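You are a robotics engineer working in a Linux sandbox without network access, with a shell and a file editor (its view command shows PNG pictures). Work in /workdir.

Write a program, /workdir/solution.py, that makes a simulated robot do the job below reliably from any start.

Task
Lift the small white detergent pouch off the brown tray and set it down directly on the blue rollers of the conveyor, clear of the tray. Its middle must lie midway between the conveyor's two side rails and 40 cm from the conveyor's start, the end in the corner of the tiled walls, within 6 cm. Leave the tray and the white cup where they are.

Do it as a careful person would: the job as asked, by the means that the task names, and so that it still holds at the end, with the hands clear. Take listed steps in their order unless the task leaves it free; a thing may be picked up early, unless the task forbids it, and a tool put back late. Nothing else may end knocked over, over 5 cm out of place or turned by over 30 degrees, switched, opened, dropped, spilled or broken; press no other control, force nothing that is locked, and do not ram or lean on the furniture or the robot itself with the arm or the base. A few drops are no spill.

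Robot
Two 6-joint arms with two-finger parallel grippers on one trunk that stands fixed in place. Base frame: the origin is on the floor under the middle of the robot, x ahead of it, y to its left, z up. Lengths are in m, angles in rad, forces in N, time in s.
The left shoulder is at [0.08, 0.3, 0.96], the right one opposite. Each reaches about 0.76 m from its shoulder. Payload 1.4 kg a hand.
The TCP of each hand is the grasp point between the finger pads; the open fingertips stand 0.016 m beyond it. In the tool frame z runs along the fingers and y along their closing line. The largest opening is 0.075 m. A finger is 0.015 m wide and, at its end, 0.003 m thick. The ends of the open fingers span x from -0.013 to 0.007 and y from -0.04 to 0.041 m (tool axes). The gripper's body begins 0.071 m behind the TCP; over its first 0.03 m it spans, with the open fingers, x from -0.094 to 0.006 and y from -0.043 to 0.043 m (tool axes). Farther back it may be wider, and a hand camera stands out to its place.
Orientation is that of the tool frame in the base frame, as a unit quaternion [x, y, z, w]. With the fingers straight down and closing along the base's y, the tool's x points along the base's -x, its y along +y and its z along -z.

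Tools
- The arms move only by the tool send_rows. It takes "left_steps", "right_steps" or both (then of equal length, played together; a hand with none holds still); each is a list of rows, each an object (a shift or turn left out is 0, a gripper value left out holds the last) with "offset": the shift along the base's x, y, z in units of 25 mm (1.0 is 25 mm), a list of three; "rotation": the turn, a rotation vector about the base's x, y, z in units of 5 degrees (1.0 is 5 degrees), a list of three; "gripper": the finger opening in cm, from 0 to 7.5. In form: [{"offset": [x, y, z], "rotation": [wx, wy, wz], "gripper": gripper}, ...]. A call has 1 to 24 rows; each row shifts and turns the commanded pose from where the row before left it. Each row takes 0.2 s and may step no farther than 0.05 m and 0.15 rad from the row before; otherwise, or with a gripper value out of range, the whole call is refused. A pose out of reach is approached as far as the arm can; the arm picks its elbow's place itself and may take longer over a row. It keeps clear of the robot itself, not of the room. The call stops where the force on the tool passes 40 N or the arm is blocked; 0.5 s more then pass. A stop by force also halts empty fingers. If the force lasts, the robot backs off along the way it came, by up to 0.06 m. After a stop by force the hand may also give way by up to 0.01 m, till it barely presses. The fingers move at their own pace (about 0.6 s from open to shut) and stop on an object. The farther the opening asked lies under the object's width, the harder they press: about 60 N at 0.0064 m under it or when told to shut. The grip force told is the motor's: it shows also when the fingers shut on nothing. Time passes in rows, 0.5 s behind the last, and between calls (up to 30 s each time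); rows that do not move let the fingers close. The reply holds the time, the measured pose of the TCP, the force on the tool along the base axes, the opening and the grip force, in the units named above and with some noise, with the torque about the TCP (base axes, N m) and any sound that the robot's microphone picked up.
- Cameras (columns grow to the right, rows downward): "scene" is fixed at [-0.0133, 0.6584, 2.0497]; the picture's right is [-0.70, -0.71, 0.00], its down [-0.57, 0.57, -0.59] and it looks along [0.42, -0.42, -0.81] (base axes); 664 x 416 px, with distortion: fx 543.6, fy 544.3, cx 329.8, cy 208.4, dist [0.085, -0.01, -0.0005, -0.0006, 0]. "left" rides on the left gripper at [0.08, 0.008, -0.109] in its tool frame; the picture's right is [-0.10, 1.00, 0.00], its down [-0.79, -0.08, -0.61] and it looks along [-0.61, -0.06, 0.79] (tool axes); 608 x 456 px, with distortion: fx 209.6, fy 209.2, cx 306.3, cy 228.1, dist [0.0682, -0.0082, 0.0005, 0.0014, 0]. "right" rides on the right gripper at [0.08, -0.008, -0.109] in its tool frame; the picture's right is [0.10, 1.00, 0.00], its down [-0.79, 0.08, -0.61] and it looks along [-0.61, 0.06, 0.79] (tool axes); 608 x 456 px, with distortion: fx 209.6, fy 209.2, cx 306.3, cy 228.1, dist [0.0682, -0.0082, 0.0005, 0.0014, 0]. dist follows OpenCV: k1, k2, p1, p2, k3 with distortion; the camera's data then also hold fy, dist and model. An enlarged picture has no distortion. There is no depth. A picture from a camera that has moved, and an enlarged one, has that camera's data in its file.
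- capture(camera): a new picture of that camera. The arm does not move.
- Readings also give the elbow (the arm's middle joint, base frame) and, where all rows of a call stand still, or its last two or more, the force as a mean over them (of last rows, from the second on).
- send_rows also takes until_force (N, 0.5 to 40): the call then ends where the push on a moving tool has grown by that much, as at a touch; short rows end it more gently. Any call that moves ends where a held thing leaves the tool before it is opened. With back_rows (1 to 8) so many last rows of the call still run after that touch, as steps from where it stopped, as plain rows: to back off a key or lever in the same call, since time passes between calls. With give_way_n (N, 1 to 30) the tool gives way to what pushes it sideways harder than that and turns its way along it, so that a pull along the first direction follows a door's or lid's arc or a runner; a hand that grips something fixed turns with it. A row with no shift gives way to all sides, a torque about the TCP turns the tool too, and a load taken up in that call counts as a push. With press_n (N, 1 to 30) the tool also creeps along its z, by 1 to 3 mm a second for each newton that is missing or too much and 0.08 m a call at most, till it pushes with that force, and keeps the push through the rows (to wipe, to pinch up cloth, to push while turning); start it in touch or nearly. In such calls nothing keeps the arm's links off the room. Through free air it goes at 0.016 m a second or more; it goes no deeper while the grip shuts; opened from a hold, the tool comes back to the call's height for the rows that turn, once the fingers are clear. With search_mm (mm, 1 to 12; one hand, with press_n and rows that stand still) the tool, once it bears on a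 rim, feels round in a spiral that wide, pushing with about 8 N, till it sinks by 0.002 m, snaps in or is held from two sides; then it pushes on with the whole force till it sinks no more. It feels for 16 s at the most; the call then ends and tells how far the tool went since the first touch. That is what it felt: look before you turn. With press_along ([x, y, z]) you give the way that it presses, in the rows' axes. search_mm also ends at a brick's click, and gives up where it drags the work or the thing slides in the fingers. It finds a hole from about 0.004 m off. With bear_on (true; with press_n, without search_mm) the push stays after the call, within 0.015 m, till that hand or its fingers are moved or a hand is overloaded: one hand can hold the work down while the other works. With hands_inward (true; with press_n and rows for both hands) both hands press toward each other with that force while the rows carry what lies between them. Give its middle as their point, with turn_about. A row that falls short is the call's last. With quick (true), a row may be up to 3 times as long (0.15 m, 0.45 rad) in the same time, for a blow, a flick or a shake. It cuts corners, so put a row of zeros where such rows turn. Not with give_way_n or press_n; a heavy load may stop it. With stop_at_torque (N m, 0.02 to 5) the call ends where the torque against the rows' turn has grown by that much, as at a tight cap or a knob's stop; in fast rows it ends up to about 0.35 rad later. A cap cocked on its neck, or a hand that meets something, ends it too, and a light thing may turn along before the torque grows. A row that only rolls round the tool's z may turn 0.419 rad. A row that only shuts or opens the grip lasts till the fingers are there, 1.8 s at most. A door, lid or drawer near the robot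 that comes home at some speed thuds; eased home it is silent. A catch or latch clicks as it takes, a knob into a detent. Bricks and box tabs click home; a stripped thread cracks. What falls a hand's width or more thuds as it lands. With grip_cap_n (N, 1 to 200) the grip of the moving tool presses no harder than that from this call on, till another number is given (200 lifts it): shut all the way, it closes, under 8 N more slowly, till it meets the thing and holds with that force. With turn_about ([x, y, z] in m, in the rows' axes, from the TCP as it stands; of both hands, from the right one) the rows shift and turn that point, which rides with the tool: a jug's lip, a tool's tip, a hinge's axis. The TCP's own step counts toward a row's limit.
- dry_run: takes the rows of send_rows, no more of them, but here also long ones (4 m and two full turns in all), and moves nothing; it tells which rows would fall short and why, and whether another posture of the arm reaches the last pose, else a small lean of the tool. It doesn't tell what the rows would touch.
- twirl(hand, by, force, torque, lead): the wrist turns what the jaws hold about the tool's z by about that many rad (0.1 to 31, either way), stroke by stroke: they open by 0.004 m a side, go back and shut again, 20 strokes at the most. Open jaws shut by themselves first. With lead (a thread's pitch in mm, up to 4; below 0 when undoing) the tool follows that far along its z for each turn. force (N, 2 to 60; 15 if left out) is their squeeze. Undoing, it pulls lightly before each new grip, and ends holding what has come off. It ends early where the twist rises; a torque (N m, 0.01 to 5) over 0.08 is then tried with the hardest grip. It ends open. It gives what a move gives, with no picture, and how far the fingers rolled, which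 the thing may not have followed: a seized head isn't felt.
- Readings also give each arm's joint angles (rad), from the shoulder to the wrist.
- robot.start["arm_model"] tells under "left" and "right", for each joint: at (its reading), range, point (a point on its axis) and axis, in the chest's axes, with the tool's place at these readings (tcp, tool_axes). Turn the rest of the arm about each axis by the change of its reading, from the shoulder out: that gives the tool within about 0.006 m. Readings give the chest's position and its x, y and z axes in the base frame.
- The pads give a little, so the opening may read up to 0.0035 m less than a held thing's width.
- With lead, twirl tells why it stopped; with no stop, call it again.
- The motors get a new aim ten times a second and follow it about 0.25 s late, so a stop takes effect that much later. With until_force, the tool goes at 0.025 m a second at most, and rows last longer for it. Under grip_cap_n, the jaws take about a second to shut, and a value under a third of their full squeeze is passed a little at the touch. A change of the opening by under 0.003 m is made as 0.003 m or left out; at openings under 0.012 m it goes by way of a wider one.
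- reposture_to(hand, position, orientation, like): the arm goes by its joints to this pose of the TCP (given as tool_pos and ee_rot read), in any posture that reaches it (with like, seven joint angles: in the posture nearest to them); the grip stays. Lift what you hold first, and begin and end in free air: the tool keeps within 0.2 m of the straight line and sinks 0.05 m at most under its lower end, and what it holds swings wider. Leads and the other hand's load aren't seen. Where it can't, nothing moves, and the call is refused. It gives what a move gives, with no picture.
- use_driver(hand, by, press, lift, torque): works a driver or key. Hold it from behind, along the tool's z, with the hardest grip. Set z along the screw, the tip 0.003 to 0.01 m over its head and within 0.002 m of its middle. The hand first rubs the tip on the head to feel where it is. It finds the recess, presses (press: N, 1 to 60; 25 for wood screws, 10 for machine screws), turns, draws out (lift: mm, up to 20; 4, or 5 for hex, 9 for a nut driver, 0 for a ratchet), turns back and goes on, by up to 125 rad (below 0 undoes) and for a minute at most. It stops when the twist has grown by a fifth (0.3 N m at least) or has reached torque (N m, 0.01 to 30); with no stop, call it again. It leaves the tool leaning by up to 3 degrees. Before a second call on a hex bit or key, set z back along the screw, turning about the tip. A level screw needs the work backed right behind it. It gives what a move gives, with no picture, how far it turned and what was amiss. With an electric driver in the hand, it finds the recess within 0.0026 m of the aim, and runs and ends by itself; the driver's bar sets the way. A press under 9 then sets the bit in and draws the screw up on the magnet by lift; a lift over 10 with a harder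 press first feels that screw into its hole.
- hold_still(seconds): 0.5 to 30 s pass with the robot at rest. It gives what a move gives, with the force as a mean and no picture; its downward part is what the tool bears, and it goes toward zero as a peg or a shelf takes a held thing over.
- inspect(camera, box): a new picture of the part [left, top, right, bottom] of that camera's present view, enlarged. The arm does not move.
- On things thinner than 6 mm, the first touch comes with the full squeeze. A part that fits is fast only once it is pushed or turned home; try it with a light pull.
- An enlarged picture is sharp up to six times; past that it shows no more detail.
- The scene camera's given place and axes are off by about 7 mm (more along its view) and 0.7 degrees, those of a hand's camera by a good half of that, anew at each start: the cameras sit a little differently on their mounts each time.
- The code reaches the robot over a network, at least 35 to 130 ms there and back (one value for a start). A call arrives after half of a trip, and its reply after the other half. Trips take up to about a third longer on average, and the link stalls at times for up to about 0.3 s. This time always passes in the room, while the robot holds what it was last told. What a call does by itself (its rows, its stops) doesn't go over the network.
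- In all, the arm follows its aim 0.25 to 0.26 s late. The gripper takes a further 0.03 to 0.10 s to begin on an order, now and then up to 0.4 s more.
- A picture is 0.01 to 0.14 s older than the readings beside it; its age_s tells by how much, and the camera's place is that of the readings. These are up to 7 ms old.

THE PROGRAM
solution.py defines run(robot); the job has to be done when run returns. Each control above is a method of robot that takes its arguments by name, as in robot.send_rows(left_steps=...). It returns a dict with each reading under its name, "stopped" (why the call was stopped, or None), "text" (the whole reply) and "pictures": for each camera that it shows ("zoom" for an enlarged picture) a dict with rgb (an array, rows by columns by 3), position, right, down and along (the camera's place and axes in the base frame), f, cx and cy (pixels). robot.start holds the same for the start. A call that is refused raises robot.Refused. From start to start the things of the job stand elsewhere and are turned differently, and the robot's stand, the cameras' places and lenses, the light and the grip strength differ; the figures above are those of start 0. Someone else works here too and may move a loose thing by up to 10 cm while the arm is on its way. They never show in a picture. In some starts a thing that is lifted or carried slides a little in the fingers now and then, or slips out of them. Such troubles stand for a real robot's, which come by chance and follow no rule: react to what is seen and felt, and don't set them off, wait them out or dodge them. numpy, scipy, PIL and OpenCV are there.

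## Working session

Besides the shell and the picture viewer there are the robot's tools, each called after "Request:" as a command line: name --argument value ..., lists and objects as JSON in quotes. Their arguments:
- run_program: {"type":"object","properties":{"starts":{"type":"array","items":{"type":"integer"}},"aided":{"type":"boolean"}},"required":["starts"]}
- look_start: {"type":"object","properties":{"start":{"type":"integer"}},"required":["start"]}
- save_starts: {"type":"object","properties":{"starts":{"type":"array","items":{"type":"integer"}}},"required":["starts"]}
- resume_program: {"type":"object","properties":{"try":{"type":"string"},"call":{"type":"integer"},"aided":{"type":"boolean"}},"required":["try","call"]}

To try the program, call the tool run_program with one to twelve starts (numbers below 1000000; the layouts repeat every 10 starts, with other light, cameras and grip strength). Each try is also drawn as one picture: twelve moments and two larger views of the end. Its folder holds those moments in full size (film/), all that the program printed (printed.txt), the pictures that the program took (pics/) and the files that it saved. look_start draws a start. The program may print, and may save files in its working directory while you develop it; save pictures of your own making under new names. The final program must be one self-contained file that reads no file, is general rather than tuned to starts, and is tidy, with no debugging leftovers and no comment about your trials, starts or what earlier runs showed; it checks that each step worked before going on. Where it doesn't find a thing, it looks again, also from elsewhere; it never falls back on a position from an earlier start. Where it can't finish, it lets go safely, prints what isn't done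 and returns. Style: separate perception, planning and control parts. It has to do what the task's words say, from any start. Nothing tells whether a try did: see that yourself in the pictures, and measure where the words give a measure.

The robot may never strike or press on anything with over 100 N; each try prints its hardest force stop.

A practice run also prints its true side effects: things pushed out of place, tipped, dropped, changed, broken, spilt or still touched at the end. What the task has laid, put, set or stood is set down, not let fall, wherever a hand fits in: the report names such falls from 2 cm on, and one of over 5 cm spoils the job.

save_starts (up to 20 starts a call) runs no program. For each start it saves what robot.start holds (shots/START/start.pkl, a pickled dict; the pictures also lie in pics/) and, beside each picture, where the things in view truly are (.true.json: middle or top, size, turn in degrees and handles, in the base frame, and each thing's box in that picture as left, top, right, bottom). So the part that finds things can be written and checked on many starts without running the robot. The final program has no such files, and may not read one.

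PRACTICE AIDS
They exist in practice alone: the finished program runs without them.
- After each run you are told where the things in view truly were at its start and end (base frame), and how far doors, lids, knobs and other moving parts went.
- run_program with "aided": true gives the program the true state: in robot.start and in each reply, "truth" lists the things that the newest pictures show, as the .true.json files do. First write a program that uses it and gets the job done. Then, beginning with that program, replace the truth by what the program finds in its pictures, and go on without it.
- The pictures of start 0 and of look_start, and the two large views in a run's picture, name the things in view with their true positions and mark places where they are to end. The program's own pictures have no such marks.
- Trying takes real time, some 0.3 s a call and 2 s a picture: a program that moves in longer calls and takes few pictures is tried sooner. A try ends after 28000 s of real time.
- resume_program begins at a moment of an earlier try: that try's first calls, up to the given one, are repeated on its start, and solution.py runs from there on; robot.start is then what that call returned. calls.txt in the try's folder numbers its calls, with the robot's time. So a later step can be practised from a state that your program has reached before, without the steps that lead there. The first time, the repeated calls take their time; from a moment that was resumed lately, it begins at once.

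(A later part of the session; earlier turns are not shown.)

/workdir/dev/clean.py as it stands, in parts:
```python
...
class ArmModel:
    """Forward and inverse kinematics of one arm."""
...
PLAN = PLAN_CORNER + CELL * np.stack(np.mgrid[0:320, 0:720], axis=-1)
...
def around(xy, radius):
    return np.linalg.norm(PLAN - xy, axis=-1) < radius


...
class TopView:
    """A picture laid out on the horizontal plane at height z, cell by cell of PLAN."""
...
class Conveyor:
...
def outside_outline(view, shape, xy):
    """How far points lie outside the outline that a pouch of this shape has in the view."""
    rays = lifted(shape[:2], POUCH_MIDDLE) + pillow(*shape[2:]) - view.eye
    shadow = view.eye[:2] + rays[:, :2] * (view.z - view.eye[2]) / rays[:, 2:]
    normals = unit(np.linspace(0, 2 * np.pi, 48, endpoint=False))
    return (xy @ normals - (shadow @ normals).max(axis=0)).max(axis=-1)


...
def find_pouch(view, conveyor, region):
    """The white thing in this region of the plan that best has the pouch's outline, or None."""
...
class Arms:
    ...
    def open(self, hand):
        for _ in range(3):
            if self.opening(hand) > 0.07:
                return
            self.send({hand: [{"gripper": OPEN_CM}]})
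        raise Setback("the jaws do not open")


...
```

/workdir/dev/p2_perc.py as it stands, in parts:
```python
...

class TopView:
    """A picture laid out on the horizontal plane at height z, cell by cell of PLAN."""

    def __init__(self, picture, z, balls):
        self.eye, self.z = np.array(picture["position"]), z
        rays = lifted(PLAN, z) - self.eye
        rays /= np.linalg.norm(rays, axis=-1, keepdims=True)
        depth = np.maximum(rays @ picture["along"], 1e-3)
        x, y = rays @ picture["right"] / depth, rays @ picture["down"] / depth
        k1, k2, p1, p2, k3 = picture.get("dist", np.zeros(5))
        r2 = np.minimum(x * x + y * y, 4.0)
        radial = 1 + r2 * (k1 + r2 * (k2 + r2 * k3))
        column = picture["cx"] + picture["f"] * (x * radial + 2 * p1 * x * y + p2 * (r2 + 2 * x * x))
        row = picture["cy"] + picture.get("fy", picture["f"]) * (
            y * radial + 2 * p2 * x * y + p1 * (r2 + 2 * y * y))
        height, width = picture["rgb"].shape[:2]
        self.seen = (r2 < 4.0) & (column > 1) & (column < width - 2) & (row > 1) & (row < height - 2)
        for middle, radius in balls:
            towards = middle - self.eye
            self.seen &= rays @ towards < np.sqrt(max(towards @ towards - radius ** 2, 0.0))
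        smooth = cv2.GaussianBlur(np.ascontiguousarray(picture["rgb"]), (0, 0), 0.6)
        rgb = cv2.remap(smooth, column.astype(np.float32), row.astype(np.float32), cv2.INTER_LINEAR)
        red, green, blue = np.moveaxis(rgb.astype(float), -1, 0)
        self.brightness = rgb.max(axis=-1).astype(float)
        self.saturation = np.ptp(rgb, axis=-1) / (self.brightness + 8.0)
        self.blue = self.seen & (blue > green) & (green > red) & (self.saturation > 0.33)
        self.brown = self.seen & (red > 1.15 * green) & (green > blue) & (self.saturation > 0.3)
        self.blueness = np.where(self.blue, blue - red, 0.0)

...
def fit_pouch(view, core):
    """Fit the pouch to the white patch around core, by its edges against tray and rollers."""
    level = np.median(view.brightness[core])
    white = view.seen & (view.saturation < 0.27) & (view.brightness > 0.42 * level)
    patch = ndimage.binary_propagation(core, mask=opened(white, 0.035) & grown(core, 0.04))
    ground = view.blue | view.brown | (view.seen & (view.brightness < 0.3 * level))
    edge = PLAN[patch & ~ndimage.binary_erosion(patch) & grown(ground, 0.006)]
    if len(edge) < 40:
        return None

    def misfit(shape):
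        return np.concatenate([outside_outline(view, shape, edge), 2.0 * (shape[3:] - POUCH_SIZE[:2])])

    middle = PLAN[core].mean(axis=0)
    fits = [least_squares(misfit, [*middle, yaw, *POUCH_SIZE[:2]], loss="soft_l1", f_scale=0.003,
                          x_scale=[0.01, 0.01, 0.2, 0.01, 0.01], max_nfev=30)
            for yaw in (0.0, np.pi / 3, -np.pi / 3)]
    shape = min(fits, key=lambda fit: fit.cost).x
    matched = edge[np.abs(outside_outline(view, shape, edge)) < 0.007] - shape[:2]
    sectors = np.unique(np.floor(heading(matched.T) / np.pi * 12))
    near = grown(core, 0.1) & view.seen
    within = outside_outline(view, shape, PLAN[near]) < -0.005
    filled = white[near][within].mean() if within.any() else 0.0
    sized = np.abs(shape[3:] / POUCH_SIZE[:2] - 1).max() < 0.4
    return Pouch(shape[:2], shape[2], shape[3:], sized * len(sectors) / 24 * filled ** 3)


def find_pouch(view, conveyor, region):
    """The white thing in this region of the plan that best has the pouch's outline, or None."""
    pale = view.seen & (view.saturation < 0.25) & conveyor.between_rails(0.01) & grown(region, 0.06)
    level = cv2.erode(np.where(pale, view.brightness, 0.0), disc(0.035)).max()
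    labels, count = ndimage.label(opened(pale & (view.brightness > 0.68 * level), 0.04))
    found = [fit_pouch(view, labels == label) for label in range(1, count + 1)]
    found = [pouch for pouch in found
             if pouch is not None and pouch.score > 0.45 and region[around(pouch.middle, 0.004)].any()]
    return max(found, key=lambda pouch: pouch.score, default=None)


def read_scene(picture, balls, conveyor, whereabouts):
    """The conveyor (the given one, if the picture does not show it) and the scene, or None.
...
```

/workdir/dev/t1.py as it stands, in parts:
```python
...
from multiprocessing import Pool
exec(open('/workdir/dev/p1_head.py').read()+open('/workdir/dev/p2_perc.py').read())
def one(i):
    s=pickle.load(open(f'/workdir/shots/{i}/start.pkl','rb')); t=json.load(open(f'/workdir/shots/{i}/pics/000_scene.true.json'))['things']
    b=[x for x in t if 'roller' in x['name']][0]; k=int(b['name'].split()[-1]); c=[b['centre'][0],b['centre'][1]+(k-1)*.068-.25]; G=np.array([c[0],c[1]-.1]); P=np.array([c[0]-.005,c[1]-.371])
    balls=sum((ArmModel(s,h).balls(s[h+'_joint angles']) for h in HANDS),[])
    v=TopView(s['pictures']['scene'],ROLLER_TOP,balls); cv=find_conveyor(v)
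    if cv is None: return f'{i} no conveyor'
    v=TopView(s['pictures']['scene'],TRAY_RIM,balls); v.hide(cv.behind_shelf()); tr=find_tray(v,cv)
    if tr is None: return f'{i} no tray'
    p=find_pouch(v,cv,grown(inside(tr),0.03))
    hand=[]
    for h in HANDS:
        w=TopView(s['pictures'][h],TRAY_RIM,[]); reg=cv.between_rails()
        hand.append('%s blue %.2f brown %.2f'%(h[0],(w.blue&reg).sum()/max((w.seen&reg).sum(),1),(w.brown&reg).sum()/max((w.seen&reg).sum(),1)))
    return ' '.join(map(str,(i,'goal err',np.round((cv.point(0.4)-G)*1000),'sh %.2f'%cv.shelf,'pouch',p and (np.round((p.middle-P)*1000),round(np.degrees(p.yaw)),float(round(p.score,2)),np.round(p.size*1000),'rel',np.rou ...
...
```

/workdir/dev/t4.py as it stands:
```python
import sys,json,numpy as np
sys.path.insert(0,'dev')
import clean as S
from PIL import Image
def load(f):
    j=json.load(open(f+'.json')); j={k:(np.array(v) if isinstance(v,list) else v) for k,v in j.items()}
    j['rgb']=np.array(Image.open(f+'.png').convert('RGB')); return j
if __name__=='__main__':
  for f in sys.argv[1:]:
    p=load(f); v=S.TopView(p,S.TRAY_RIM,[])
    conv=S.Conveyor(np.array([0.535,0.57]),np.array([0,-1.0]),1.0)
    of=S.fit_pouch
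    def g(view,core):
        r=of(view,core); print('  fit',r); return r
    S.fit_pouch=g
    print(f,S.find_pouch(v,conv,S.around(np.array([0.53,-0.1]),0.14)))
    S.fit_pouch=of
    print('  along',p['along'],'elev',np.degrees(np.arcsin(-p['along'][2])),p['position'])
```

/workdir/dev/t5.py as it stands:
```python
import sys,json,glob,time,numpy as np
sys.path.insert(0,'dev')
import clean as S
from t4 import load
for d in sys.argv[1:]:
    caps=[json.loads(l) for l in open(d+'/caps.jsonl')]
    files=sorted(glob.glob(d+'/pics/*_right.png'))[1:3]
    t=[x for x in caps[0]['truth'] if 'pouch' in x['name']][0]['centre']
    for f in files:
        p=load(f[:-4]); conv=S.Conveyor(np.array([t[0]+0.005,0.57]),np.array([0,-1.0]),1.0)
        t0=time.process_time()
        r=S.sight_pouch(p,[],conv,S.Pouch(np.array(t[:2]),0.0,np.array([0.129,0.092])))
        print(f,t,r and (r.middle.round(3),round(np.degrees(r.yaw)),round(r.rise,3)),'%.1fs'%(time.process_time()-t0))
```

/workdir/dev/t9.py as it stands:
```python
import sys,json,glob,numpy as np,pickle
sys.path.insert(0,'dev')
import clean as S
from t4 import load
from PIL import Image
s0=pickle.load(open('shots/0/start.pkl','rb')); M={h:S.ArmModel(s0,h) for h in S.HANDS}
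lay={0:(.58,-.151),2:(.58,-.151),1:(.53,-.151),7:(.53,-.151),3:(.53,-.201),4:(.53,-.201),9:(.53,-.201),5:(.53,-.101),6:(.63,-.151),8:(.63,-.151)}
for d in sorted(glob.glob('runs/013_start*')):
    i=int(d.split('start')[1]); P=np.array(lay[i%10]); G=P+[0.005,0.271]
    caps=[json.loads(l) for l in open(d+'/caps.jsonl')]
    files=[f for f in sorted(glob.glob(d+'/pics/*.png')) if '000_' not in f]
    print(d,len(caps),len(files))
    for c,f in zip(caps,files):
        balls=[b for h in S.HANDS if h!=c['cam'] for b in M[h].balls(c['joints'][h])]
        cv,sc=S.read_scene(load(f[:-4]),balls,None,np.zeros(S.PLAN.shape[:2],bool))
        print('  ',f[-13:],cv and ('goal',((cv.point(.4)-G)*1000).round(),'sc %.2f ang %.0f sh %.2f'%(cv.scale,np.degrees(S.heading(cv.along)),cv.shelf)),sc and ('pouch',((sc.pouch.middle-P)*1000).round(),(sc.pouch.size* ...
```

```bash
cd /workdir; cat > dev/t10.py <<'E'
import sys,json,glob,numpy as np,pickle
sys.path.insert(0,'dev')
import clean as S
from t4 import load
from multiprocessing import Pool
s0=pickle.load(open('shots/0/start.pkl','rb')); M={h:S.ArmModel(s0,h) for h in S.HANDS}
J=json.loads(open('runs/013_start12/caps.jsonl').readline())['joints']
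balls=[b for h in S.HANDS for b in M[h].balls(J[h])]
lay={0:(.58,-.151),2:(.58,-.151),1:(.53,-.151),7:(.53,-.151),3:(.53,-.201),4:(.53,-.201),9:(.53,-.201),5:(.53,-.101),6:(.63,-.151),8:(.63,-.151)}
def one(i):
    x,y=lay[i%10]; p=load(f'shots/{i}/pics/000_scene'); v=S.TopView(p,0.87,balls); X,Y=S.PLAN[...,0],S.PLAN[...,1]
    inner=np.abs(X-x-.005)<0.124
    rows=[v.seen[inner&(np.abs(Y-(y+.621+d))<0.002)].mean() for d in np.arange(0.02,0.09,0.01)]
    e=np.array(p['position']); shelf=e[0]+(x-0.11-e[0])*(e[2]-.87)/(e[2]-1.40)-x-.005
    # colour margins on rollers near the goal and on the tray
    s=pickle.load(open(f'shots/{i}/start.pkl','rb')); w=S.TopView(p,0.88,[b for h in S.HANDS for b in S.ArmModel(s,h).balls(s[h+'_joint angles'])])
    tr=w.seen&(np.abs(X-x+.02)<.07)&(np.abs(Y-y-.1)<.02); ro=w.seen&(np.abs(X-x+.02)<.07)&(np.abs(Y-y-.29)<.1)
    return i,min(rows),v.seen[S.around([x,y],.07)].mean(),v.seen[S.around([x,y+.25],.07)].mean(),shelf,w.brown[tr].mean() if tr.any() else 1,np.median(w.saturation[tr]) if tr.any() else 1,np.percentile(w.saturation[ro],70) if ro.any() else 1
with Pool(4) as P: R=np.array(P.map(one,list(range(20))+list(range(100,200))))
for k,n in enumerate(['before','pouch','goal','shelf','brown','tray sat','roller sat'],1):
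    print(n,[(int(r[0]),float(r[k].round(2))) for r in R[np.argsort(R[:,k])[:7]]])
E
python3 dev/t10.py;  python3 dev/t1.py "list(range(160,200))" | cut -c1-120 | sed 's/ no conveyor/-/' | tr '\n' ' '
```

```text
before [(190, 0.0), (125, 0.42), (165, 0.42), (177, 0.49), (129, 0.53), (11, 0.68), (101, 0.7)]
pouch [(0, 1.0), (1, 1.0), (2, 1.0), (3, 1.0), (4, 1.0), (5, 1.0), (6, 1.0)]
goal [(0, 1.0), (1, 1.0), (2, 1.0), (3, 1.0), (4, 1.0), (5, 1.0), (6, 1.0)]
shelf [(135, 0.03), (190, 0.1), (106, 0.13), (167, 0.15), (185, 0.16), (145, 0.17), (102, 0.17)]
brown [(16, 0.07), (177, 0.61), (137, 0.62), (117, 0.64), (174, 0.66), (109, 0.69), (163, 0.78)]
tray sat [(16, 0.02), (174, 0.31), (109, 0.31), (163, 0.31), (118, 0.32), (130, 0.32), (112, 0.32)]
roller sat [(115, 0.4), (102, 0.41), (19, 0.42), (187, 0.43), (178, 0.43), (142, 0.43), (135, 0.44)]
162 goal err [28. -4.] sh inf pouch (([17., -9.]), 0, 1.0, ([130.,  97.]), 'rel', ([11.,  4.])) tray 0.128 165- 169- 170 goal err [-2. 40.] sh inf pouch (([-2., 22.]), -1, 1.0, ([134.,  95.]), 'rel', ([ 0., 13.])) tray 0.140 172 goal err [20. 30.] sh inf pouch (([21., 17.]), 1, 1.0, ([133.,  97.]), 'rel', ([-1.,  6.])) tray 0.138 179- 185- 186 goal err [30.  8.] sh inf pouch None tray 0.128 190- 195- 
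```

```bash
cd /workdir; cat > dev/t11.py <<'E'
import sys,json,glob,numpy as np,pickle,cv2
sys.path.insert(0,'dev')
import clean as S
from multiprocessing import Pool
lay={0:(.58,-.151),2:(.58,-.151),1:(.53,-.151),7:(.53,-.151),3:(.53,-.201),4:(.53,-.201),9:(.53,-.201),5:(.53,-.101),6:(.63,-.151),8:(.63,-.151)}
def wb(rgb):
    rgb=rgb.astype(np.float32)
    for lim in (0.3,0.15):
        br=rgb.max(-1); grey=(np.ptp(rgb,axis=-1)<lim*br)&(br>50)&(br<245)
        m=np.median(rgb[grey]/br[grey,None],axis=0); rgb=rgb*(m.mean()/m)
    return rgb
def one(a):
    i,cam=a
    x,y=lay[i%10]; s=pickle.load(open(f'shots/{i}/start.pkl','rb')); p=s['pictures'][cam]; out=[i]
    balls=[b for h in S.HANDS if h!=cam for b in S.ArmModel(s,h).balls(s[h+'_joint angles'])]
    v=S.TopView(p,0.89,balls); conv=S.Conveyor(np.array([x+.005,y+.67]),np.array([0,-1.]),1.)
    po=S.find_pouch(v,conv,S.around([x,y],.08))
    if po is None or po.score<0.8: return None
    d=S.outside_outline(v,np.r_[po.middle,po.yaw,po.size],S.PLAN[S.around(po.middle,.12)]); D=np.full(S.PLAN.shape[:2],9.); D[S.around(po.middle,.12)]=d
    for q in (p,{**p,'rgb':wb(p['rgb'])}):
        w=S.TopView(q,0.89,balls); ring=w.seen&(D>.012)&(D<.03); ins=w.seen&(D<-.01)
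        ro=w.seen&(np.abs(S.PLAN[...,0]-x+.02)<.07)&(np.abs(S.PLAN[...,1]-y-.29)<.1)
        out+=[np.percentile(w.saturation[ring],25),np.percentile(w.saturation[ins],90),np.percentile(w.brightness[ring],80)/np.median(w.brightness[ins]),w.brown[ring].mean(),np.percentile(w.saturation[ro],70) if ro.any() else .6]
    return out
for cam in ('scene','right'):
  with Pool(4) as P: R=np.array([r for r in P.map(one,[(i,cam) for i in list(range(20))+list(range(100,200))]) if r])
  print(cam,len(R))
  for k,n in enumerate(['tray sat','pouch sat','bright ratio','brown share','roller sat']*2,1):
    print(' ',n,np.percentile(R[:,k],[0,5,50,95,100]).round(2),int(R[R[:,k].argmin(),0]),int(R[R[:,k].argmax(),0]))
E
python3 dev/t11.py
```

```text
scene 64
  tray sat [0.33 0.34 0.42 0.48 0.51] 118 152
  pouch sat [0.01 0.01 0.04 0.09 0.15] 1 115
  bright ratio [0.44 0.48 0.53 0.58 0.61] 138 110
  brown share [0.81 0.93 1.   1.   1.  ] 195 0
  roller sat [0.39 0.44 0.51 0.56 0.59] 115 138
  tray sat [0.36 0.37 0.39 0.44 0.44] 106 12
  pouch sat [0.02 0.02 0.04 0.08 0.11] 138 11
  bright ratio [0.47 0.48 0.51 0.57 0.6 ] 108 125
  brown share [0.81 0.94 1.   1.   1.  ] 195 0
  roller sat [0.49 0.5  0.52 0.56 0.56] 196 146
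right 1
  tray sat [0.09 0.09 0.09 0.09 0.09] 5 5
  pouch sat [0.05 0.05 0.05 0.05 0.05] 5 5
  bright ratio [0.52 0.52 0.52 0.52 0.52] 5 5
  brown share [0.52 0.52 0.52 0.52 0.52] 5 5
  roller sat [0.5 0.5 0.5 0.5 0.5] 5 5
  tray sat [0.06 0.06 0.06 0.06 0.06] 5 5
  pouch sat [0.12 0.12 0.12 0.12 0.12] 5 5
  bright ratio [0.45 0.45 0.45 0.45 0.45] 5 5
  brown share [0.52 0.52 0.52 0.52 0.52] 5 5
  roller sat [0.57 0.57 0.57 0.57 0.57] 5 5
```

```bash
cd /workdir; python3 - <<'E'
p='dev/p2_perc.py'; s=open(p).read()
s=s.replace('''class TopView:''','''def white_balanced(rgb):
    """The picture without its colour cast, as judged by the grey of walls and steel."""
    rgb = rgb.astype(np.float32)
    for tint in (0.3, 0.15):
        sample = rgb[::4, ::4].reshape(-1, 3)
        brightness = sample.max(axis=1)
        grey = (np.ptp(sample, axis=1) < tint * brightness) & (brightness > 50) & (brightness < 245)
        if grey.sum() > 100:
            cast = np.median(sample[grey] / brightness[grey, None], axis=0)
            rgb = rgb * (cast.mean() / cast)
    return np.ascontiguousarray(rgb)


class TopView:''')
s=s.replace('np.ascontiguousarray(picture["rgb"]), (0, 0)','white_balanced(picture["rgb"]), (0, 0)')
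s=s.replace("(self.saturation > 0.33)","(self.saturation > 0.31)").replace("(red > 1.15 * green) & (green > blue) & (self.saturation > 0.3)","(red > 1.12 * green) & (green > blue) & (self.saturation > 0.26)")
s=s.replace("(view.saturation < 0.27)","(view.saturation < 0.23)").replace("(view.saturation < 0.25)","(view.saturation < 0.2)")
open(p,'w').write(s)
E
dev/build.sh harness; python3 dev/t9.py | sed 's/array//g' | grep scene | cut -c1-170;  python3 dev/t1.py "list(range(20))+list(range(100,200))" | cut -c1-34 | sed 's/ no conveyor/-/' | tr '\n' ' '; echo; python3 dev/t5.py runs/009_start2[15] runs/007_start1*; python3 - <<'E'
import sys,glob,json,numpy as np
sys.path.insert(0,'/workdir/dev')
import clean as S
from t4 import load
for d in sorted(glob.glob('/workdir/runs/00[79]_*')):
    c=[json.loads(l) for l in open(d+'/caps.jsonl')][-1]; t=[x for x in c['truth'] if 'pouch' in x['name']][0]['centre']
    f=sorted(glob.glob(d+'/pics/*scene.png'))[-1]
    cv,sc=S.read_scene(load(f[:-4]),[],None,S.around(t[:2],.14)); print(d[-12:],t,sc.pouch.middle.round(3),round(sc.pouch.score,2),round(sc.miss,3),round(sc.gap_to_tray,3))
E
```

```text
   003_scene.png ('goal', ([ 7., -2.]), 'sc 0.98 ang -89 sh inf') ('pouch', ([ 8., -4.]), ([128.,  93.]), 1.0, 'rel', ([-1., -5.]))
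   003_scene.png ('goal', ([-10.,  -6.]), 'sc 1.01 ang -91 sh inf') ('pouch', ([-17.,  -3.]), ([125.,  92.]), 1.0, 'rel', ([ 6., -1.]))
   003_scene.png ('goal', ([17., 34.]), 'sc 0.99 ang -88 sh inf') ('pouch', ([21., 23.]), ([130.,  96.]), 1.0, 'rel', ([-4.,  9.]))
   003_scene.png ('goal', ([-19., -16.]), 'sc 1.03 ang -90 sh 0.05') ('pouch', ([-18., -18.]), ([133.,  90.]), 0.75, 'rel', ([-1.,  8.]))
   003_scene.png ('goal', ([29., 28.]), 'sc 0.99 ang -89 sh inf') ('pouch', ([37., 19.]), ([130.,  96.]), 1.0, 'rel', ([-8.,  6.]))
   003_scene.png ('goal', ([-2., -2.]), 'sc 0.99 ang -89 sh inf') ('pouch', ([-3., -0.]), ([126.,  91.]), 1.0, 'rel', ([ 1., -4.]))
9- 13- 14- 15- 16 goal err [-8. 42.] sh inf pouch 100 goal err [ 34. -24.] sh inf po 103- 105- 109- 115- 124 goal err [20. 34.] sh inf pouc 133- 134- 135- 137- 139 goal err [32. 26.] sh inf pouc 143- 145- 146 goal err [34. 24.] sh inf pouc 148- 149- 155- 159- 162 goal err [28. -4.] sh inf pouc 165- 169- 170 goal err [-2. 40.] sh inf pouc 172 goal err [20. 33.] sh inf pouc 179- 185- 186 goal err [28.  8.] sh inf pouc 190- 195- 
runs/009_start21/pics/005_right.png [0.53, -0.151, 0.899] (array([ 0.537, -0.161]), 5, np.float64(0.0)) 0.2s
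runs/009_start21/pics/008_right.png [0.53, -0.151, 0.899] (array([ 0.539, -0.162]), 5, np.float64(0.0)) 0.3s
runs/009_start25/pics/005_right.png [0.53, -0.101, 0.899] (array([ 0.534, -0.086]), 0, np.float64(0.025)) 0.5s
runs/009_start25/pics/010_right.png [0.53, -0.101, 0.899] (array([ 0.535, -0.086]), -1, np.float64(0.025)) 0.5s
runs/007_start10/pics/005_right.png [0.58, -0.151, 0.899] (array([ 0.577, -0.156]), 1, np.float64(-0.003)) 0.2s
runs/007_start10/pics/008_right.png [0.58, -0.151, 0.899] (array([ 0.58 , -0.154]), 1, np.float64(-0.003)) 0.2s
runs/007_start15/pics/005_right.png [0.53, -0.101, 0.899] (array([ 0.527, -0.082]), 0, np.float64(0.021)) 0.5s
runs/007_start15/pics/008_right.png [0.53, -0.101, 0.899] (array([ 0.527, -0.084]), -1, np.float64(0.016)) 0.6s
/007_start10 [0.574, 0.105, 0.893] [0.579 0.085] 1.0 0.02 0.059
/007_start15 [0.543, 0.158, 0.893] [0.537 0.174] 0.97 0.021 0.046
s/007_start6 [0.631, 0.1, 0.894] [0.645 0.092] 0.94 0.023 0.045
/009_start21 [0.537, 0.097, 0.895] [0.557 0.091] 0.9 0.026 0.034
/009_start24 [0.523, 0.055, 0.893] [0.523 0.057] 1.0 0.021 0.052
/009_start25 [0.53, -0.101, 0.899] [ 0.528 -0.106] 1.0 0.276 -0.153
/009_start28 [0.616, 0.118, 0.895] [0.617 0.137] 1.0 0.017 0.058
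```

Request:
run_program --starts '[190,135,25]'

```text
start 190: the program ran to its end; ended at 41 s after 25 calls; force stops 0; side effects: none; picture: runs/016_start190/film.png
truly, at the start (base frame, m): small detergent pouch middle [0.58, -0.151, 0.899], turned -180.0 degrees; start of the tray conveyor top [0.585, 0.22, 0.87], turned -90.0 degrees; conveyor start button middle [0.354, -0.29, 0.735], slid to -0.0 (shut 0.0, open 0.004); conveyor stop button middle [0.354, -0.37, 0.735], slid to -0.0 (shut 0.0, open 0.004); conveyor roller 12 middle [0.585, -0.278, 0.849], turned to 0.0 degrees (shut 0.0, open 360.0); conveyor roller 4 middle [0.585, 0.266, 0.849], turned to 0.0 degrees (shut 0.0, open 360.0); conveyor roller 3 middle [0.585, 0.334, 0.849], turned to 0.0 degrees (shut 0.0, open 360.0); conveyor roller 13 middle [0.585, -0.346, 0.849], turned to 0.0 degrees (shut 0.0, open 360.0); canteen tray middle [0.58, -0.21, 0.88], turned -90.0 degrees; conveyor roller 11 middle [0.585, -0.21, 0.849], turned to 0.0 degrees (shut 0.0, open 360.0); conveyor roller 5 middle [0.585, 0.198, 0.849], turned to 0.0 degrees (shut 0.0, open 360.0); conveyor roller 2 middle [0.585, 0.402, 0.849], turned to 0.0 degrees (shut 0.0, open 360.0); conveyor roller 14 middle [0.585, -0.414, 0.849], turned to 0.0 degrees (shut 0.0, open 360.0); conveyor roller 10 middle [0.585, -0.142, 0.849], turned to 0.0 degrees (shut 0.0, open 360.0); coffee cup middle [0.495, -0.55, 0.905], turned -180.0 degrees; conveyor roller 6 middle [0.585, 0.13, 0.849], turned to 0.0 degrees (shut 0.0, open 360.0)
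truly, at the end (base frame, m): small detergent pouch middle [0.594, 0.149, 0.896]; start of the tray conveyor top [0.585, 0.22, 0.87], turned -90.0 degrees; canteen tray middle [0.58, -0.205, 0.879], turned -90.0 degrees; conveyor roller 5 middle [0.585, 0.198, 0.849], turned to -0.7 degrees (shut 0.0, open 360.0); conveyor roller 4 middle [0.585, 0.266, 0.849], turned to 0.0 degrees (shut 0.0, open 360.0); conveyor roller 6 middle [0.585, 0.13, 0.849], turned to -45.8 degrees (shut 0.0, open 360.0); conveyor roller 11 middle [0.585, -0.21, 0.849], turned to -15.0 degrees (shut 0.0, open 360.0); conveyor roller 3 middle [0.585, 0.334, 0.849], turned to 0.0 degrees (shut 0.0, open 360.0); conveyor roller 10 middle [0.585, -0.142, 0.849], turned to -15.0 degrees (shut 0.0, open 360.0); conveyor roller 7 middle [0.585, 0.062, 0.849], turned to 0.0 degrees (shut 0.0, open 360.0); conveyor roller 12 middle [0.585, -0.278, 0.849], turned to -15.0 degrees (shut 0.0, open 360.0); conveyor roller 9 middle [0.585, -0.074, 0.849], turned to -15.0 degrees (shut 0.0, open 360.0); conveyor roller 13 middle [0.585, -0.346, 0.849], turned to -15.0 degrees (shut 0.0, open 360.0); conveyor roller 2 middle [0.585, 0.402, 0.849], turned to 0.0 degrees (shut 0.0, open 360.0); conveyor start button middle [0.354, -0.29, 0.735], slid to -0.0 (shut 0.0, open 0.004); conveyor roller 8 middle [0.585, -0.006, 0.849], turned to 0.0 degrees (shut 0.0, open 360.0)
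truly, parts that move: conveyor start button slides from 0 (shut) to 4 (open) mm: -0 at the start, -0 to -0 on the way, -0 at the end; conveyor stop button slides from 0 (shut) to 4 (open) mm: -0 at the start, -0 to -0 on the way, -0 at the end; conveyor roller 12 turns from 0 (shut) to 360 (open) degrees: 0 at the start, -15 to 0 on the way, -15 at the end; conveyor roller 4 turns from 0 (shut) to 360 (open) degrees: 0 at the start, 0 to 0 on the way, 0 at the end; conveyor roller 3 turns from 0 (shut) to 360 (open) degrees: 0 at the start, 0 to 0 on the way, 0 at the end; conveyor roller 13 turns from 0 (shut) to 360 (open) degrees: 0 at the start, -15 to 0 on the way, -15 at the end; conveyor roller 11 turns from 0 (shut) to 360 (open) degrees: 0 at the start, -15 to 0 on the way, -15 at the end; conveyor roller 5 turns from 0 (shut) to 360 (open) degrees: 0 at the start, -0.7 to 0 on the way, -0.7 at the end
Done: the pouch lies 2.7 cm from its goal, clear of the tray.

start 135: the program ran to its end; ended at 45 s after 26 calls; force stops 0; side effects: none; picture: runs/016_start135/film.png
truly, at the start (base frame, m): small detergent pouch middle [0.53, -0.101, 0.899], turned -180.0 degrees; start of the tray conveyor top [0.535, 0.27, 0.87], turned -90.0 degrees; conveyor roller 4 middle [0.535, 0.316, 0.849], turned to 0.0 degrees (shut 0.0, open 360.0); conveyor roller 5 middle [0.535, 0.248, 0.849], turned to 0.0 degrees (shut 0.0, open 360.0); conveyor stop button middle [0.304, -0.32, 0.735], slid to -0.0 (shut 0.0, open 0.004); conveyor start button middle [0.304, -0.24, 0.735], slid to -0.0 (shut 0.0, open 0.004); conveyor roller 3 middle [0.535, 0.384, 0.849], turned to 0.0 degrees (shut 0.0, open 360.0); conveyor roller 6 middle [0.535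, 0.18, 0.849], turned to 0.0 degrees (shut 0.0, open 360.0); conveyor roller 2 middle [0.535, 0.452, 0.849], turned to 0.0 degrees (shut 0.0, open 360.0); conveyor roller 13 middle [0.535, -0.296, 0.849], turned to 0.0 degrees (shut 0.0, open 360.0); conveyor roller 7 middle [0.535, 0.112, 0.849], turned to 0.0 degrees (shut 0.0, open 360.0); conveyor roller 14 middle [0.535, -0.364, 0.849], turned to 0.0 degrees (shut 0.0, open 360.0); conveyor roller 12 middle [0.535, -0.228, 0.849], turned to 0.0 degrees (shut 0.0, open 360.0); canteen tray middle [0.53, -0.16, 0.88], turned -90.0 degrees; conveyor roller 1 middle [0.535, 0.52, 0.849], turned to 0.0 degrees (shut 0.0, open 360.0); conveyor roller 15 middle [0.535, -0.432, 0.849], turned to 0.0 degrees (shut 0.0, open 360.0)
truly, at the end (base frame, m): small detergent pouch middle [0.543, 0.163, 0.894]; start of the tray conveyor top [0.535, 0.27, 0.87], turned -90.0 degrees; conveyor stop button middle [0.304, -0.32, 0.735], slid to -0.0 (shut 0.0, open 0.004); conveyor start button middle [0.304, -0.24, 0.735], slid to -0.0 (shut 0.0, open 0.004); conveyor roller 3 middle [0.535, 0.384, 0.849], turned to 0.0 degrees (shut 0.0, open 360.0); conveyor roller 14 middle [0.535, -0.364, 0.849], turned to 0.0 degrees (shut 0.0, open 360.0); conveyor roller 15 middle [0.535, -0.432, 0.849], turned to 0.0 degrees (shut 0.0, open 360.0); conveyor roller 2 middle [0.535, 0.452, 0.849], turned to 0.0 degrees (shut 0.0, open 360.0); conveyor roller 4 middle [0.535, 0.316, 0.849], turned to 0.0 degrees (shut 0.0, open 360.0); conveyor roller 13 middle [0.535, -0.296, 0.849], turned to -15.0 degrees (shut 0.0, open 360.0); conveyor roller 16 middle [0.535, -0.5, 0.849], turned to -0.0 degrees (shut 0.0, open 360.0); conveyor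 roller 1 middle [0.535, 0.52, 0.849], turned to 0.0 degrees (shut 0.0, open 360.0); conveyor roller 5 middle [0.535, 0.248, 0.849], turned to 0.0 degrees (shut 0.0, open 360.0); conveyor roller 12 middle [0.535, -0.228, 0.849], turned to -15.0 degrees (shut 0.0, open 360.0); conveyor roller 17 middle [0.535, -0.568, 0.849], turned to 0.0 degrees (shut 0.0, open 360.0); conveyor roller 6 middle [0.535, 0.18, 0.849], turned to -36.6 degrees (shut 0.0, open 360.0)
truly, parts that move: conveyor roller 4 turns from 0 (shut) to 360 (open) degrees: 0 at the start, 0 to 0 on the way, 0 at the end; conveyor roller 5 turns from 0 (shut) to 360 (open) degrees: 0 at the start, 0 to 0 on the way, 0 at the end; conveyor stop button slides from 0 (shut) to 4 (open) mm: -0 at the start, -0 to -0 on the way, -0 at the end; conveyor start button slides from 0 (shut) to 4 (open) mm: -0 at the start, -0 to -0 on the way, -0 at the end; conveyor roller 3 turns from 0 (shut) to 360 (open) degrees: 0 at the start, 0 to 0 on the way, 0 at the end; conveyor roller 6 turns from 0 (shut) to 360 (open) degrees: 0 at the start, -38.5 to 1.2 on the way, -36.6 at the end; conveyor roller 2 turns from 0 (shut) to 360 (open) degrees: 0 at the start, 0 to 0 on the way, 0 at the end; conveyor roller 13 turns from 0 (shut) to 360 (open) degrees: 0 at the start, -15 to 0 on the way, -15 at the end
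Looking again: the pouch is not where it was seen.
Done: the pouch lies 1.7 cm from its goal, clear of the tray.

start 25: the program ran to its end; ended at 46 s after 26 calls; force stops 0; side effects: none; picture: runs/016_start25/film.png
truly, at the start (base frame, m): small detergent pouch middle [0.53, -0.101, 0.899], turned -180.0 degrees; start of the tray conveyor top [0.535, 0.27, 0.87], turned -90.0 degrees; conveyor roller 4 middle [0.535, 0.316, 0.849], turned to 0.0 degrees (shut 0.0, open 360.0); conveyor roller 5 middle [0.535, 0.248, 0.849], turned to 0.0 degrees (shut 0.0, open 360.0); conveyor stop button middle [0.304, -0.32, 0.735], slid to -0.0 (shut 0.0, open 0.004); conveyor start button middle [0.304, -0.24, 0.735], slid to -0.0 (shut 0.0, open 0.004); conveyor roller 3 middle [0.535, 0.384, 0.849], turned to 0.0 degrees (shut 0.0, open 360.0); conveyor roller 6 middle [0.535, 0.18, 0.849], turned to 0.0 degrees (shut 0.0, open 360.0); conveyor roller 2 middle [0.535, 0.452, 0.849], turned to 0.0 degrees (shut 0.0, open 360.0); conveyor roller 13 middle [0.535, -0.296, 0.849], turned to 0.0 degrees (shut 0.0, open 360.0); conveyor roller 7 middle [0.535, 0.112, 0.849], turned to 0.0 degrees (shut 0.0, open 360.0); conveyor roller 14 middle [0.535, -0.364, 0.849], turned to 0.0 degrees (shut 0.0, open 360.0); conveyor roller 12 middle [0.535, -0.228, 0.849], turned to 0.0 degrees (shut 0.0, open 360.0); canteen tray middle [0.53, -0.16, 0.88], turned -90.0 degrees; conveyor roller 1 middle [0.535, 0.52, 0.849], turned to 0.0 degrees (shut 0.0, open 360.0); conveyor roller 15 middle [0.535, -0.432, 0.849], turned to 0.0 degrees (shut 0.0, open 360.0)
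truly, at the end (base frame, m): small detergent pouch middle [0.537, 0.149, 0.894]; start of the tray conveyor top [0.535, 0.27, 0.87], turned -90.0 degrees; conveyor stop button middle [0.304, -0.32, 0.735], slid to -0.0 (shut 0.0, open 0.004); conveyor start button middle [0.304, -0.24, 0.735], slid to -0.0 (shut 0.0, open 0.004); conveyor roller 14 middle [0.535, -0.364, 0.849], turned to 0.0 degrees (shut 0.0, open 360.0); conveyor roller 3 middle [0.535, 0.384, 0.849], turned to 0.0 degrees (shut 0.0, open 360.0); conveyor roller 15 middle [0.535, -0.432, 0.849], turned to 0.0 degrees (shut 0.0, open 360.0); conveyor roller 2 middle [0.535, 0.452, 0.849], turned to 0.0 degrees (shut 0.0, open 360.0); conveyor roller 4 middle [0.535, 0.316, 0.849], turned to 0.0 degrees (shut 0.0, open 360.0); conveyor roller 13 middle [0.535, -0.296, 0.849], turned to -0.2 degrees (shut 0.0, open 360.0); conveyor roller 16 middle [0.535, -0.5, 0.849], turned to -0.0 degrees (shut 0.0, open 360.0); conveyor roller 1 middle [0.535, 0.52, 0.849], turned to 0.0 degrees (shut 0.0, open 360.0); conveyor roller 5 middle [0.535, 0.248, 0.849], turned to 0.0 degrees (shut 0.0, open 360.0); conveyor roller 12 middle [0.535, -0.228, 0.849], turned to -0.2 degrees (shut 0.0, open 360.0); tray sponge middle [0.07, 0.71, 1.066], turned 90.0 degrees; conveyor roller 17 middle [0.535, -0.568, 0.849], turned to 0.0 degrees (shut 0.0, open 360.0)
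truly, parts that move: conveyor roller 4 turns from 0 (shut) to 360 (open) degrees: 0 at the start, 0 to 0 on the way, 0 at the end; conveyor roller 5 turns from 0 (shut) to 360 (open) degrees: 0 at the start, 0 to 0 on the way, 0 at the end; conveyor stop button slides from 0 (shut) to 4 (open) mm: -0 at the start, -0 to -0 on the way, -0 at the end; conveyor start button slides from 0 (shut) to 4 (open) mm: -0 at the start, -0 to -0 on the way, -0 at the end; conveyor roller 3 turns from 0 (shut) to 360 (open) degrees: 0 at the start, 0 to 0 on the way, 0 at the end; conveyor roller 6 turns from 0 (shut) to 360 (open) degrees: 0 at the start, -62.2 to 0 on the way, -40.9 at the end; conveyor roller 2 turns from 0 (shut) to 360 (open) degrees: 0 at the start, 0 to 0 on the way, 0 at the end; conveyor roller 13 turns from 0 (shut) to 360 (open) degrees: 0 at the start, -0.2 to 0 on the way, -0.2 at the end
Looking again: the pouch is not where it was seen.
Done: the pouch lies 2.3 cm from its goal, clear of the tray.
```

```bash
cd /workdir; cut -c1-130 runs/016_start190/log.txt | grep -v " left [0-9]"; grep -v " left [0-9]" runs/016_start25/log.txt | sed -n '22,40p' | cut -c1-130
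```

```text
1 t 2.2 right 8 [0.3045, -0.2972, 0.9998] yaw 142 pitch 1 F [-2.0, -0.1, -3.0] w 0.0749 0.1 
2 t 4.7 right 9 [0.2338, -0.3961, 1.0061] yaw -29 pitch 37 F [2.1, 1.2, 3.9] w 0.0749 0.2 
3 capture {'camera': 'scene'} []
    find_conveyor None
4 t 7.8 right 10 [0.349, -0.1985, 1.1143] yaw 20 pitch 40 F [-3.4, -2.2, -5.8] w 0.0749 0.2 
5 capture {'camera': 'left'} []
    find_conveyor None
6 capture {'camera': 'right'} []
    find_conveyor goal [0.585 0.108] scale 1.168 shelf inf
    find_pouch [ 0.577 -0.155] yaw -1 size [0.122 0.09 ] score 1.00
    plan_transfer right pick [ 6. 45.] place [40. 57.] [0.584 0.135]
7 t 11.7 right 8 [0.5104, -0.1624, 1.0088] yaw 7 pitch 44 F [-5.5, -1.7, -2.2] w 0.0749 0.0 
8 capture {'camera': 'right'} []
    find_pouch [ 0.579 -0.158] yaw 0 size [0.119 0.087] score 0.96
    sight_pouch [ 0.586 -0.157] rise -0.005
9 t 13.2 right 3 [0.5558, -0.1602, 0.9764] yaw 6 pitch 45 F [-0.1, 0.0, 1.0] w 0.0749 0.1 
10 capture {'camera': 'right'} []
    find_pouch [ 0.581 -0.156] yaw 1 size [0.119 0.086] score 0.96
    sight_pouch [ 0.587 -0.155] rise -0.004
    plan_transfer right pick [ 5. 45.] place [39. 60.] [0.594 0.136]
11 t 14.6 right 2 [0.5707, -0.1579, 0.9635] yaw 5 pitch 45 F [-6.6, -2.3, -2.4] w 0.0749 0.0 
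12 t 16.7 right 7 [0.5816, -0.1533, 0.9187] yaw 6 pitch 48 F [-0.5, -0.4, 5.7] w 0.0749 0.1 
13 t 19.3 right 1 [0.5873, -0.157, 0.9215] yaw 5 pitch 49 F [-2.9, -1.0, 4.2] w 0.0083 54.2 
14 t 20.1 right 1 [0.5872, -0.1568, 0.9216] yaw 5 pitch 49 F [-2.0, -0.3, 5.8] w 0.0079 53.7 
15 t 22.4 right 8 [0.575, -0.1592, 0.9674] yaw 4 pitch 42 F [-6.7, -2.8, -4.6] w 0.0069 47.3 
16 t 25.9 right 14 [0.5753, 0.089, 0.9573] yaw 39 pitch 55 F [-12.1, -8.3, -6.1] w 0.0053 36.3 
17 t 27.4 right 4 [0.5768, 0.12, 0.9454] yaw 39 pitch 55 F [-13.4, -12.1, -5.3] w 0.005 36.0 
18 t 29.2 right 6 [0.5806, 0.1353, 0.926] yaw 41 pitch 61 F [4.1, 5.5, 2.9] w 0.0017 60.3 
19 t 30.5 right 1 [0.583, 0.1305, 0.9225] yaw 40 pitch 61 F [-2.2, -1.7, -0.2] w 0.0746 0.0 
20 t 32.4 right 6 [0.5823, 0.129, 1.0142] yaw 40 pitch 61 F [-4.5, -2.9, 0.0] w 0.0746 0.2 
21 t 37.4 right 22 [0.2347, -0.3965, 1.0058] yaw -29 pitch 38 F [2.1, 0.5, 0.8] w 0.0746 0.1 
22 capture {'camera': 'scene'} []
    find_conveyor None
23 t 40.5 right 10 [0.3485, -0.196, 1.115] yaw 19 pitch 40 F [-2.6, -1.4, -4.6] w 0.0746 0.1 
24 capture {'camera': 'left'} []
    find_conveyor None
25 capture {'camera': 'right'} []
    find_conveyor goal [0.589 0.108] scale 1.169 shelf inf
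    find_pouch [0.576 0.127] yaw 43 size [0.121 0.074] score 1.00
10 t 19.1 right 14 [0.4676, -0.0939, 1.012] yaw 4 pitch 45 F [-5.4, -4.8, -3.3] w 0.075 0.0 
11 capture {'camera': 'right'} []
    find_pouch [ 0.582 -0.079] yaw 2 size [0.184 0.112] score 0.92
    find_pouch [ 0.525 -0.087] yaw -0 size [0.128 0.094] score 0.96
    sight_pouch [ 0.532 -0.086] rise 0.025
12 t 20.7 right 3 [0.5012, -0.0895, 1.0008] yaw 4 pitch 45 F [-6.4, -1.9, -1.7] w 0.075 0.2 
13 capture {'camera': 'right'} []
    find_pouch [ 0.574 -0.084] yaw 1 size [0.177 0.11 ] score 1.00
    find_pouch [ 0.525 -0.09 ] yaw -1 size [0.127 0.093] score 1.00
    sight_pouch [ 0.533 -0.088] rise 0.020
    plan_transfer right pick [ 4. 45.] place [45. 54.] [0.534 0.171]
14 t 22.3 right 2 [0.5169, -0.0907, 0.9885] yaw 4 pitch 45 F [-4.9, -2.7, -2.1] w 0.075 0.1 
15 t 24.3 right 7 [0.5237, -0.0871, 0.9369] yaw 5 pitch 46 F [0.0, 0.1, 4.7] w 0.075 0.0 
16 t 27.0 right 1 [0.5277, -0.087, 0.9447] yaw 4 pitch 48 F [-6.4, -2.7, 4.2] w 0.0076 40.0 
17 t 27.9 right 1 [0.5279, -0.0879, 0.9449] yaw 4 pitch 48 F [-3.3, -1.0, 4.7] w 0.0073 38.2 
18 t 30.2 right 8 [0.5217, -0.0915, 0.9929] yaw 3 pitch 42 F [-9.3, -4.7, -6.8] w 0.0057 30.2 
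19 t 33.4 right 13 [0.5194, 0.1236, 0.9845] yaw 45 pitch 50 F [-12.6, -11.3, -7.6] w 0.0026 50.4 
20 t 34.9 right 4 [0.5224, 0.1578, 0.9921] yaw 45 pitch 53 F [-9.9, -10.7, -5.8] w 0.0024 48.3 
21 t 36.7 right 6 [0.5217, 0.1605, 0.9351] yaw 45 pitch 52 F [10.7, 9.4, 2.9] w 0.0029 50.4 
```

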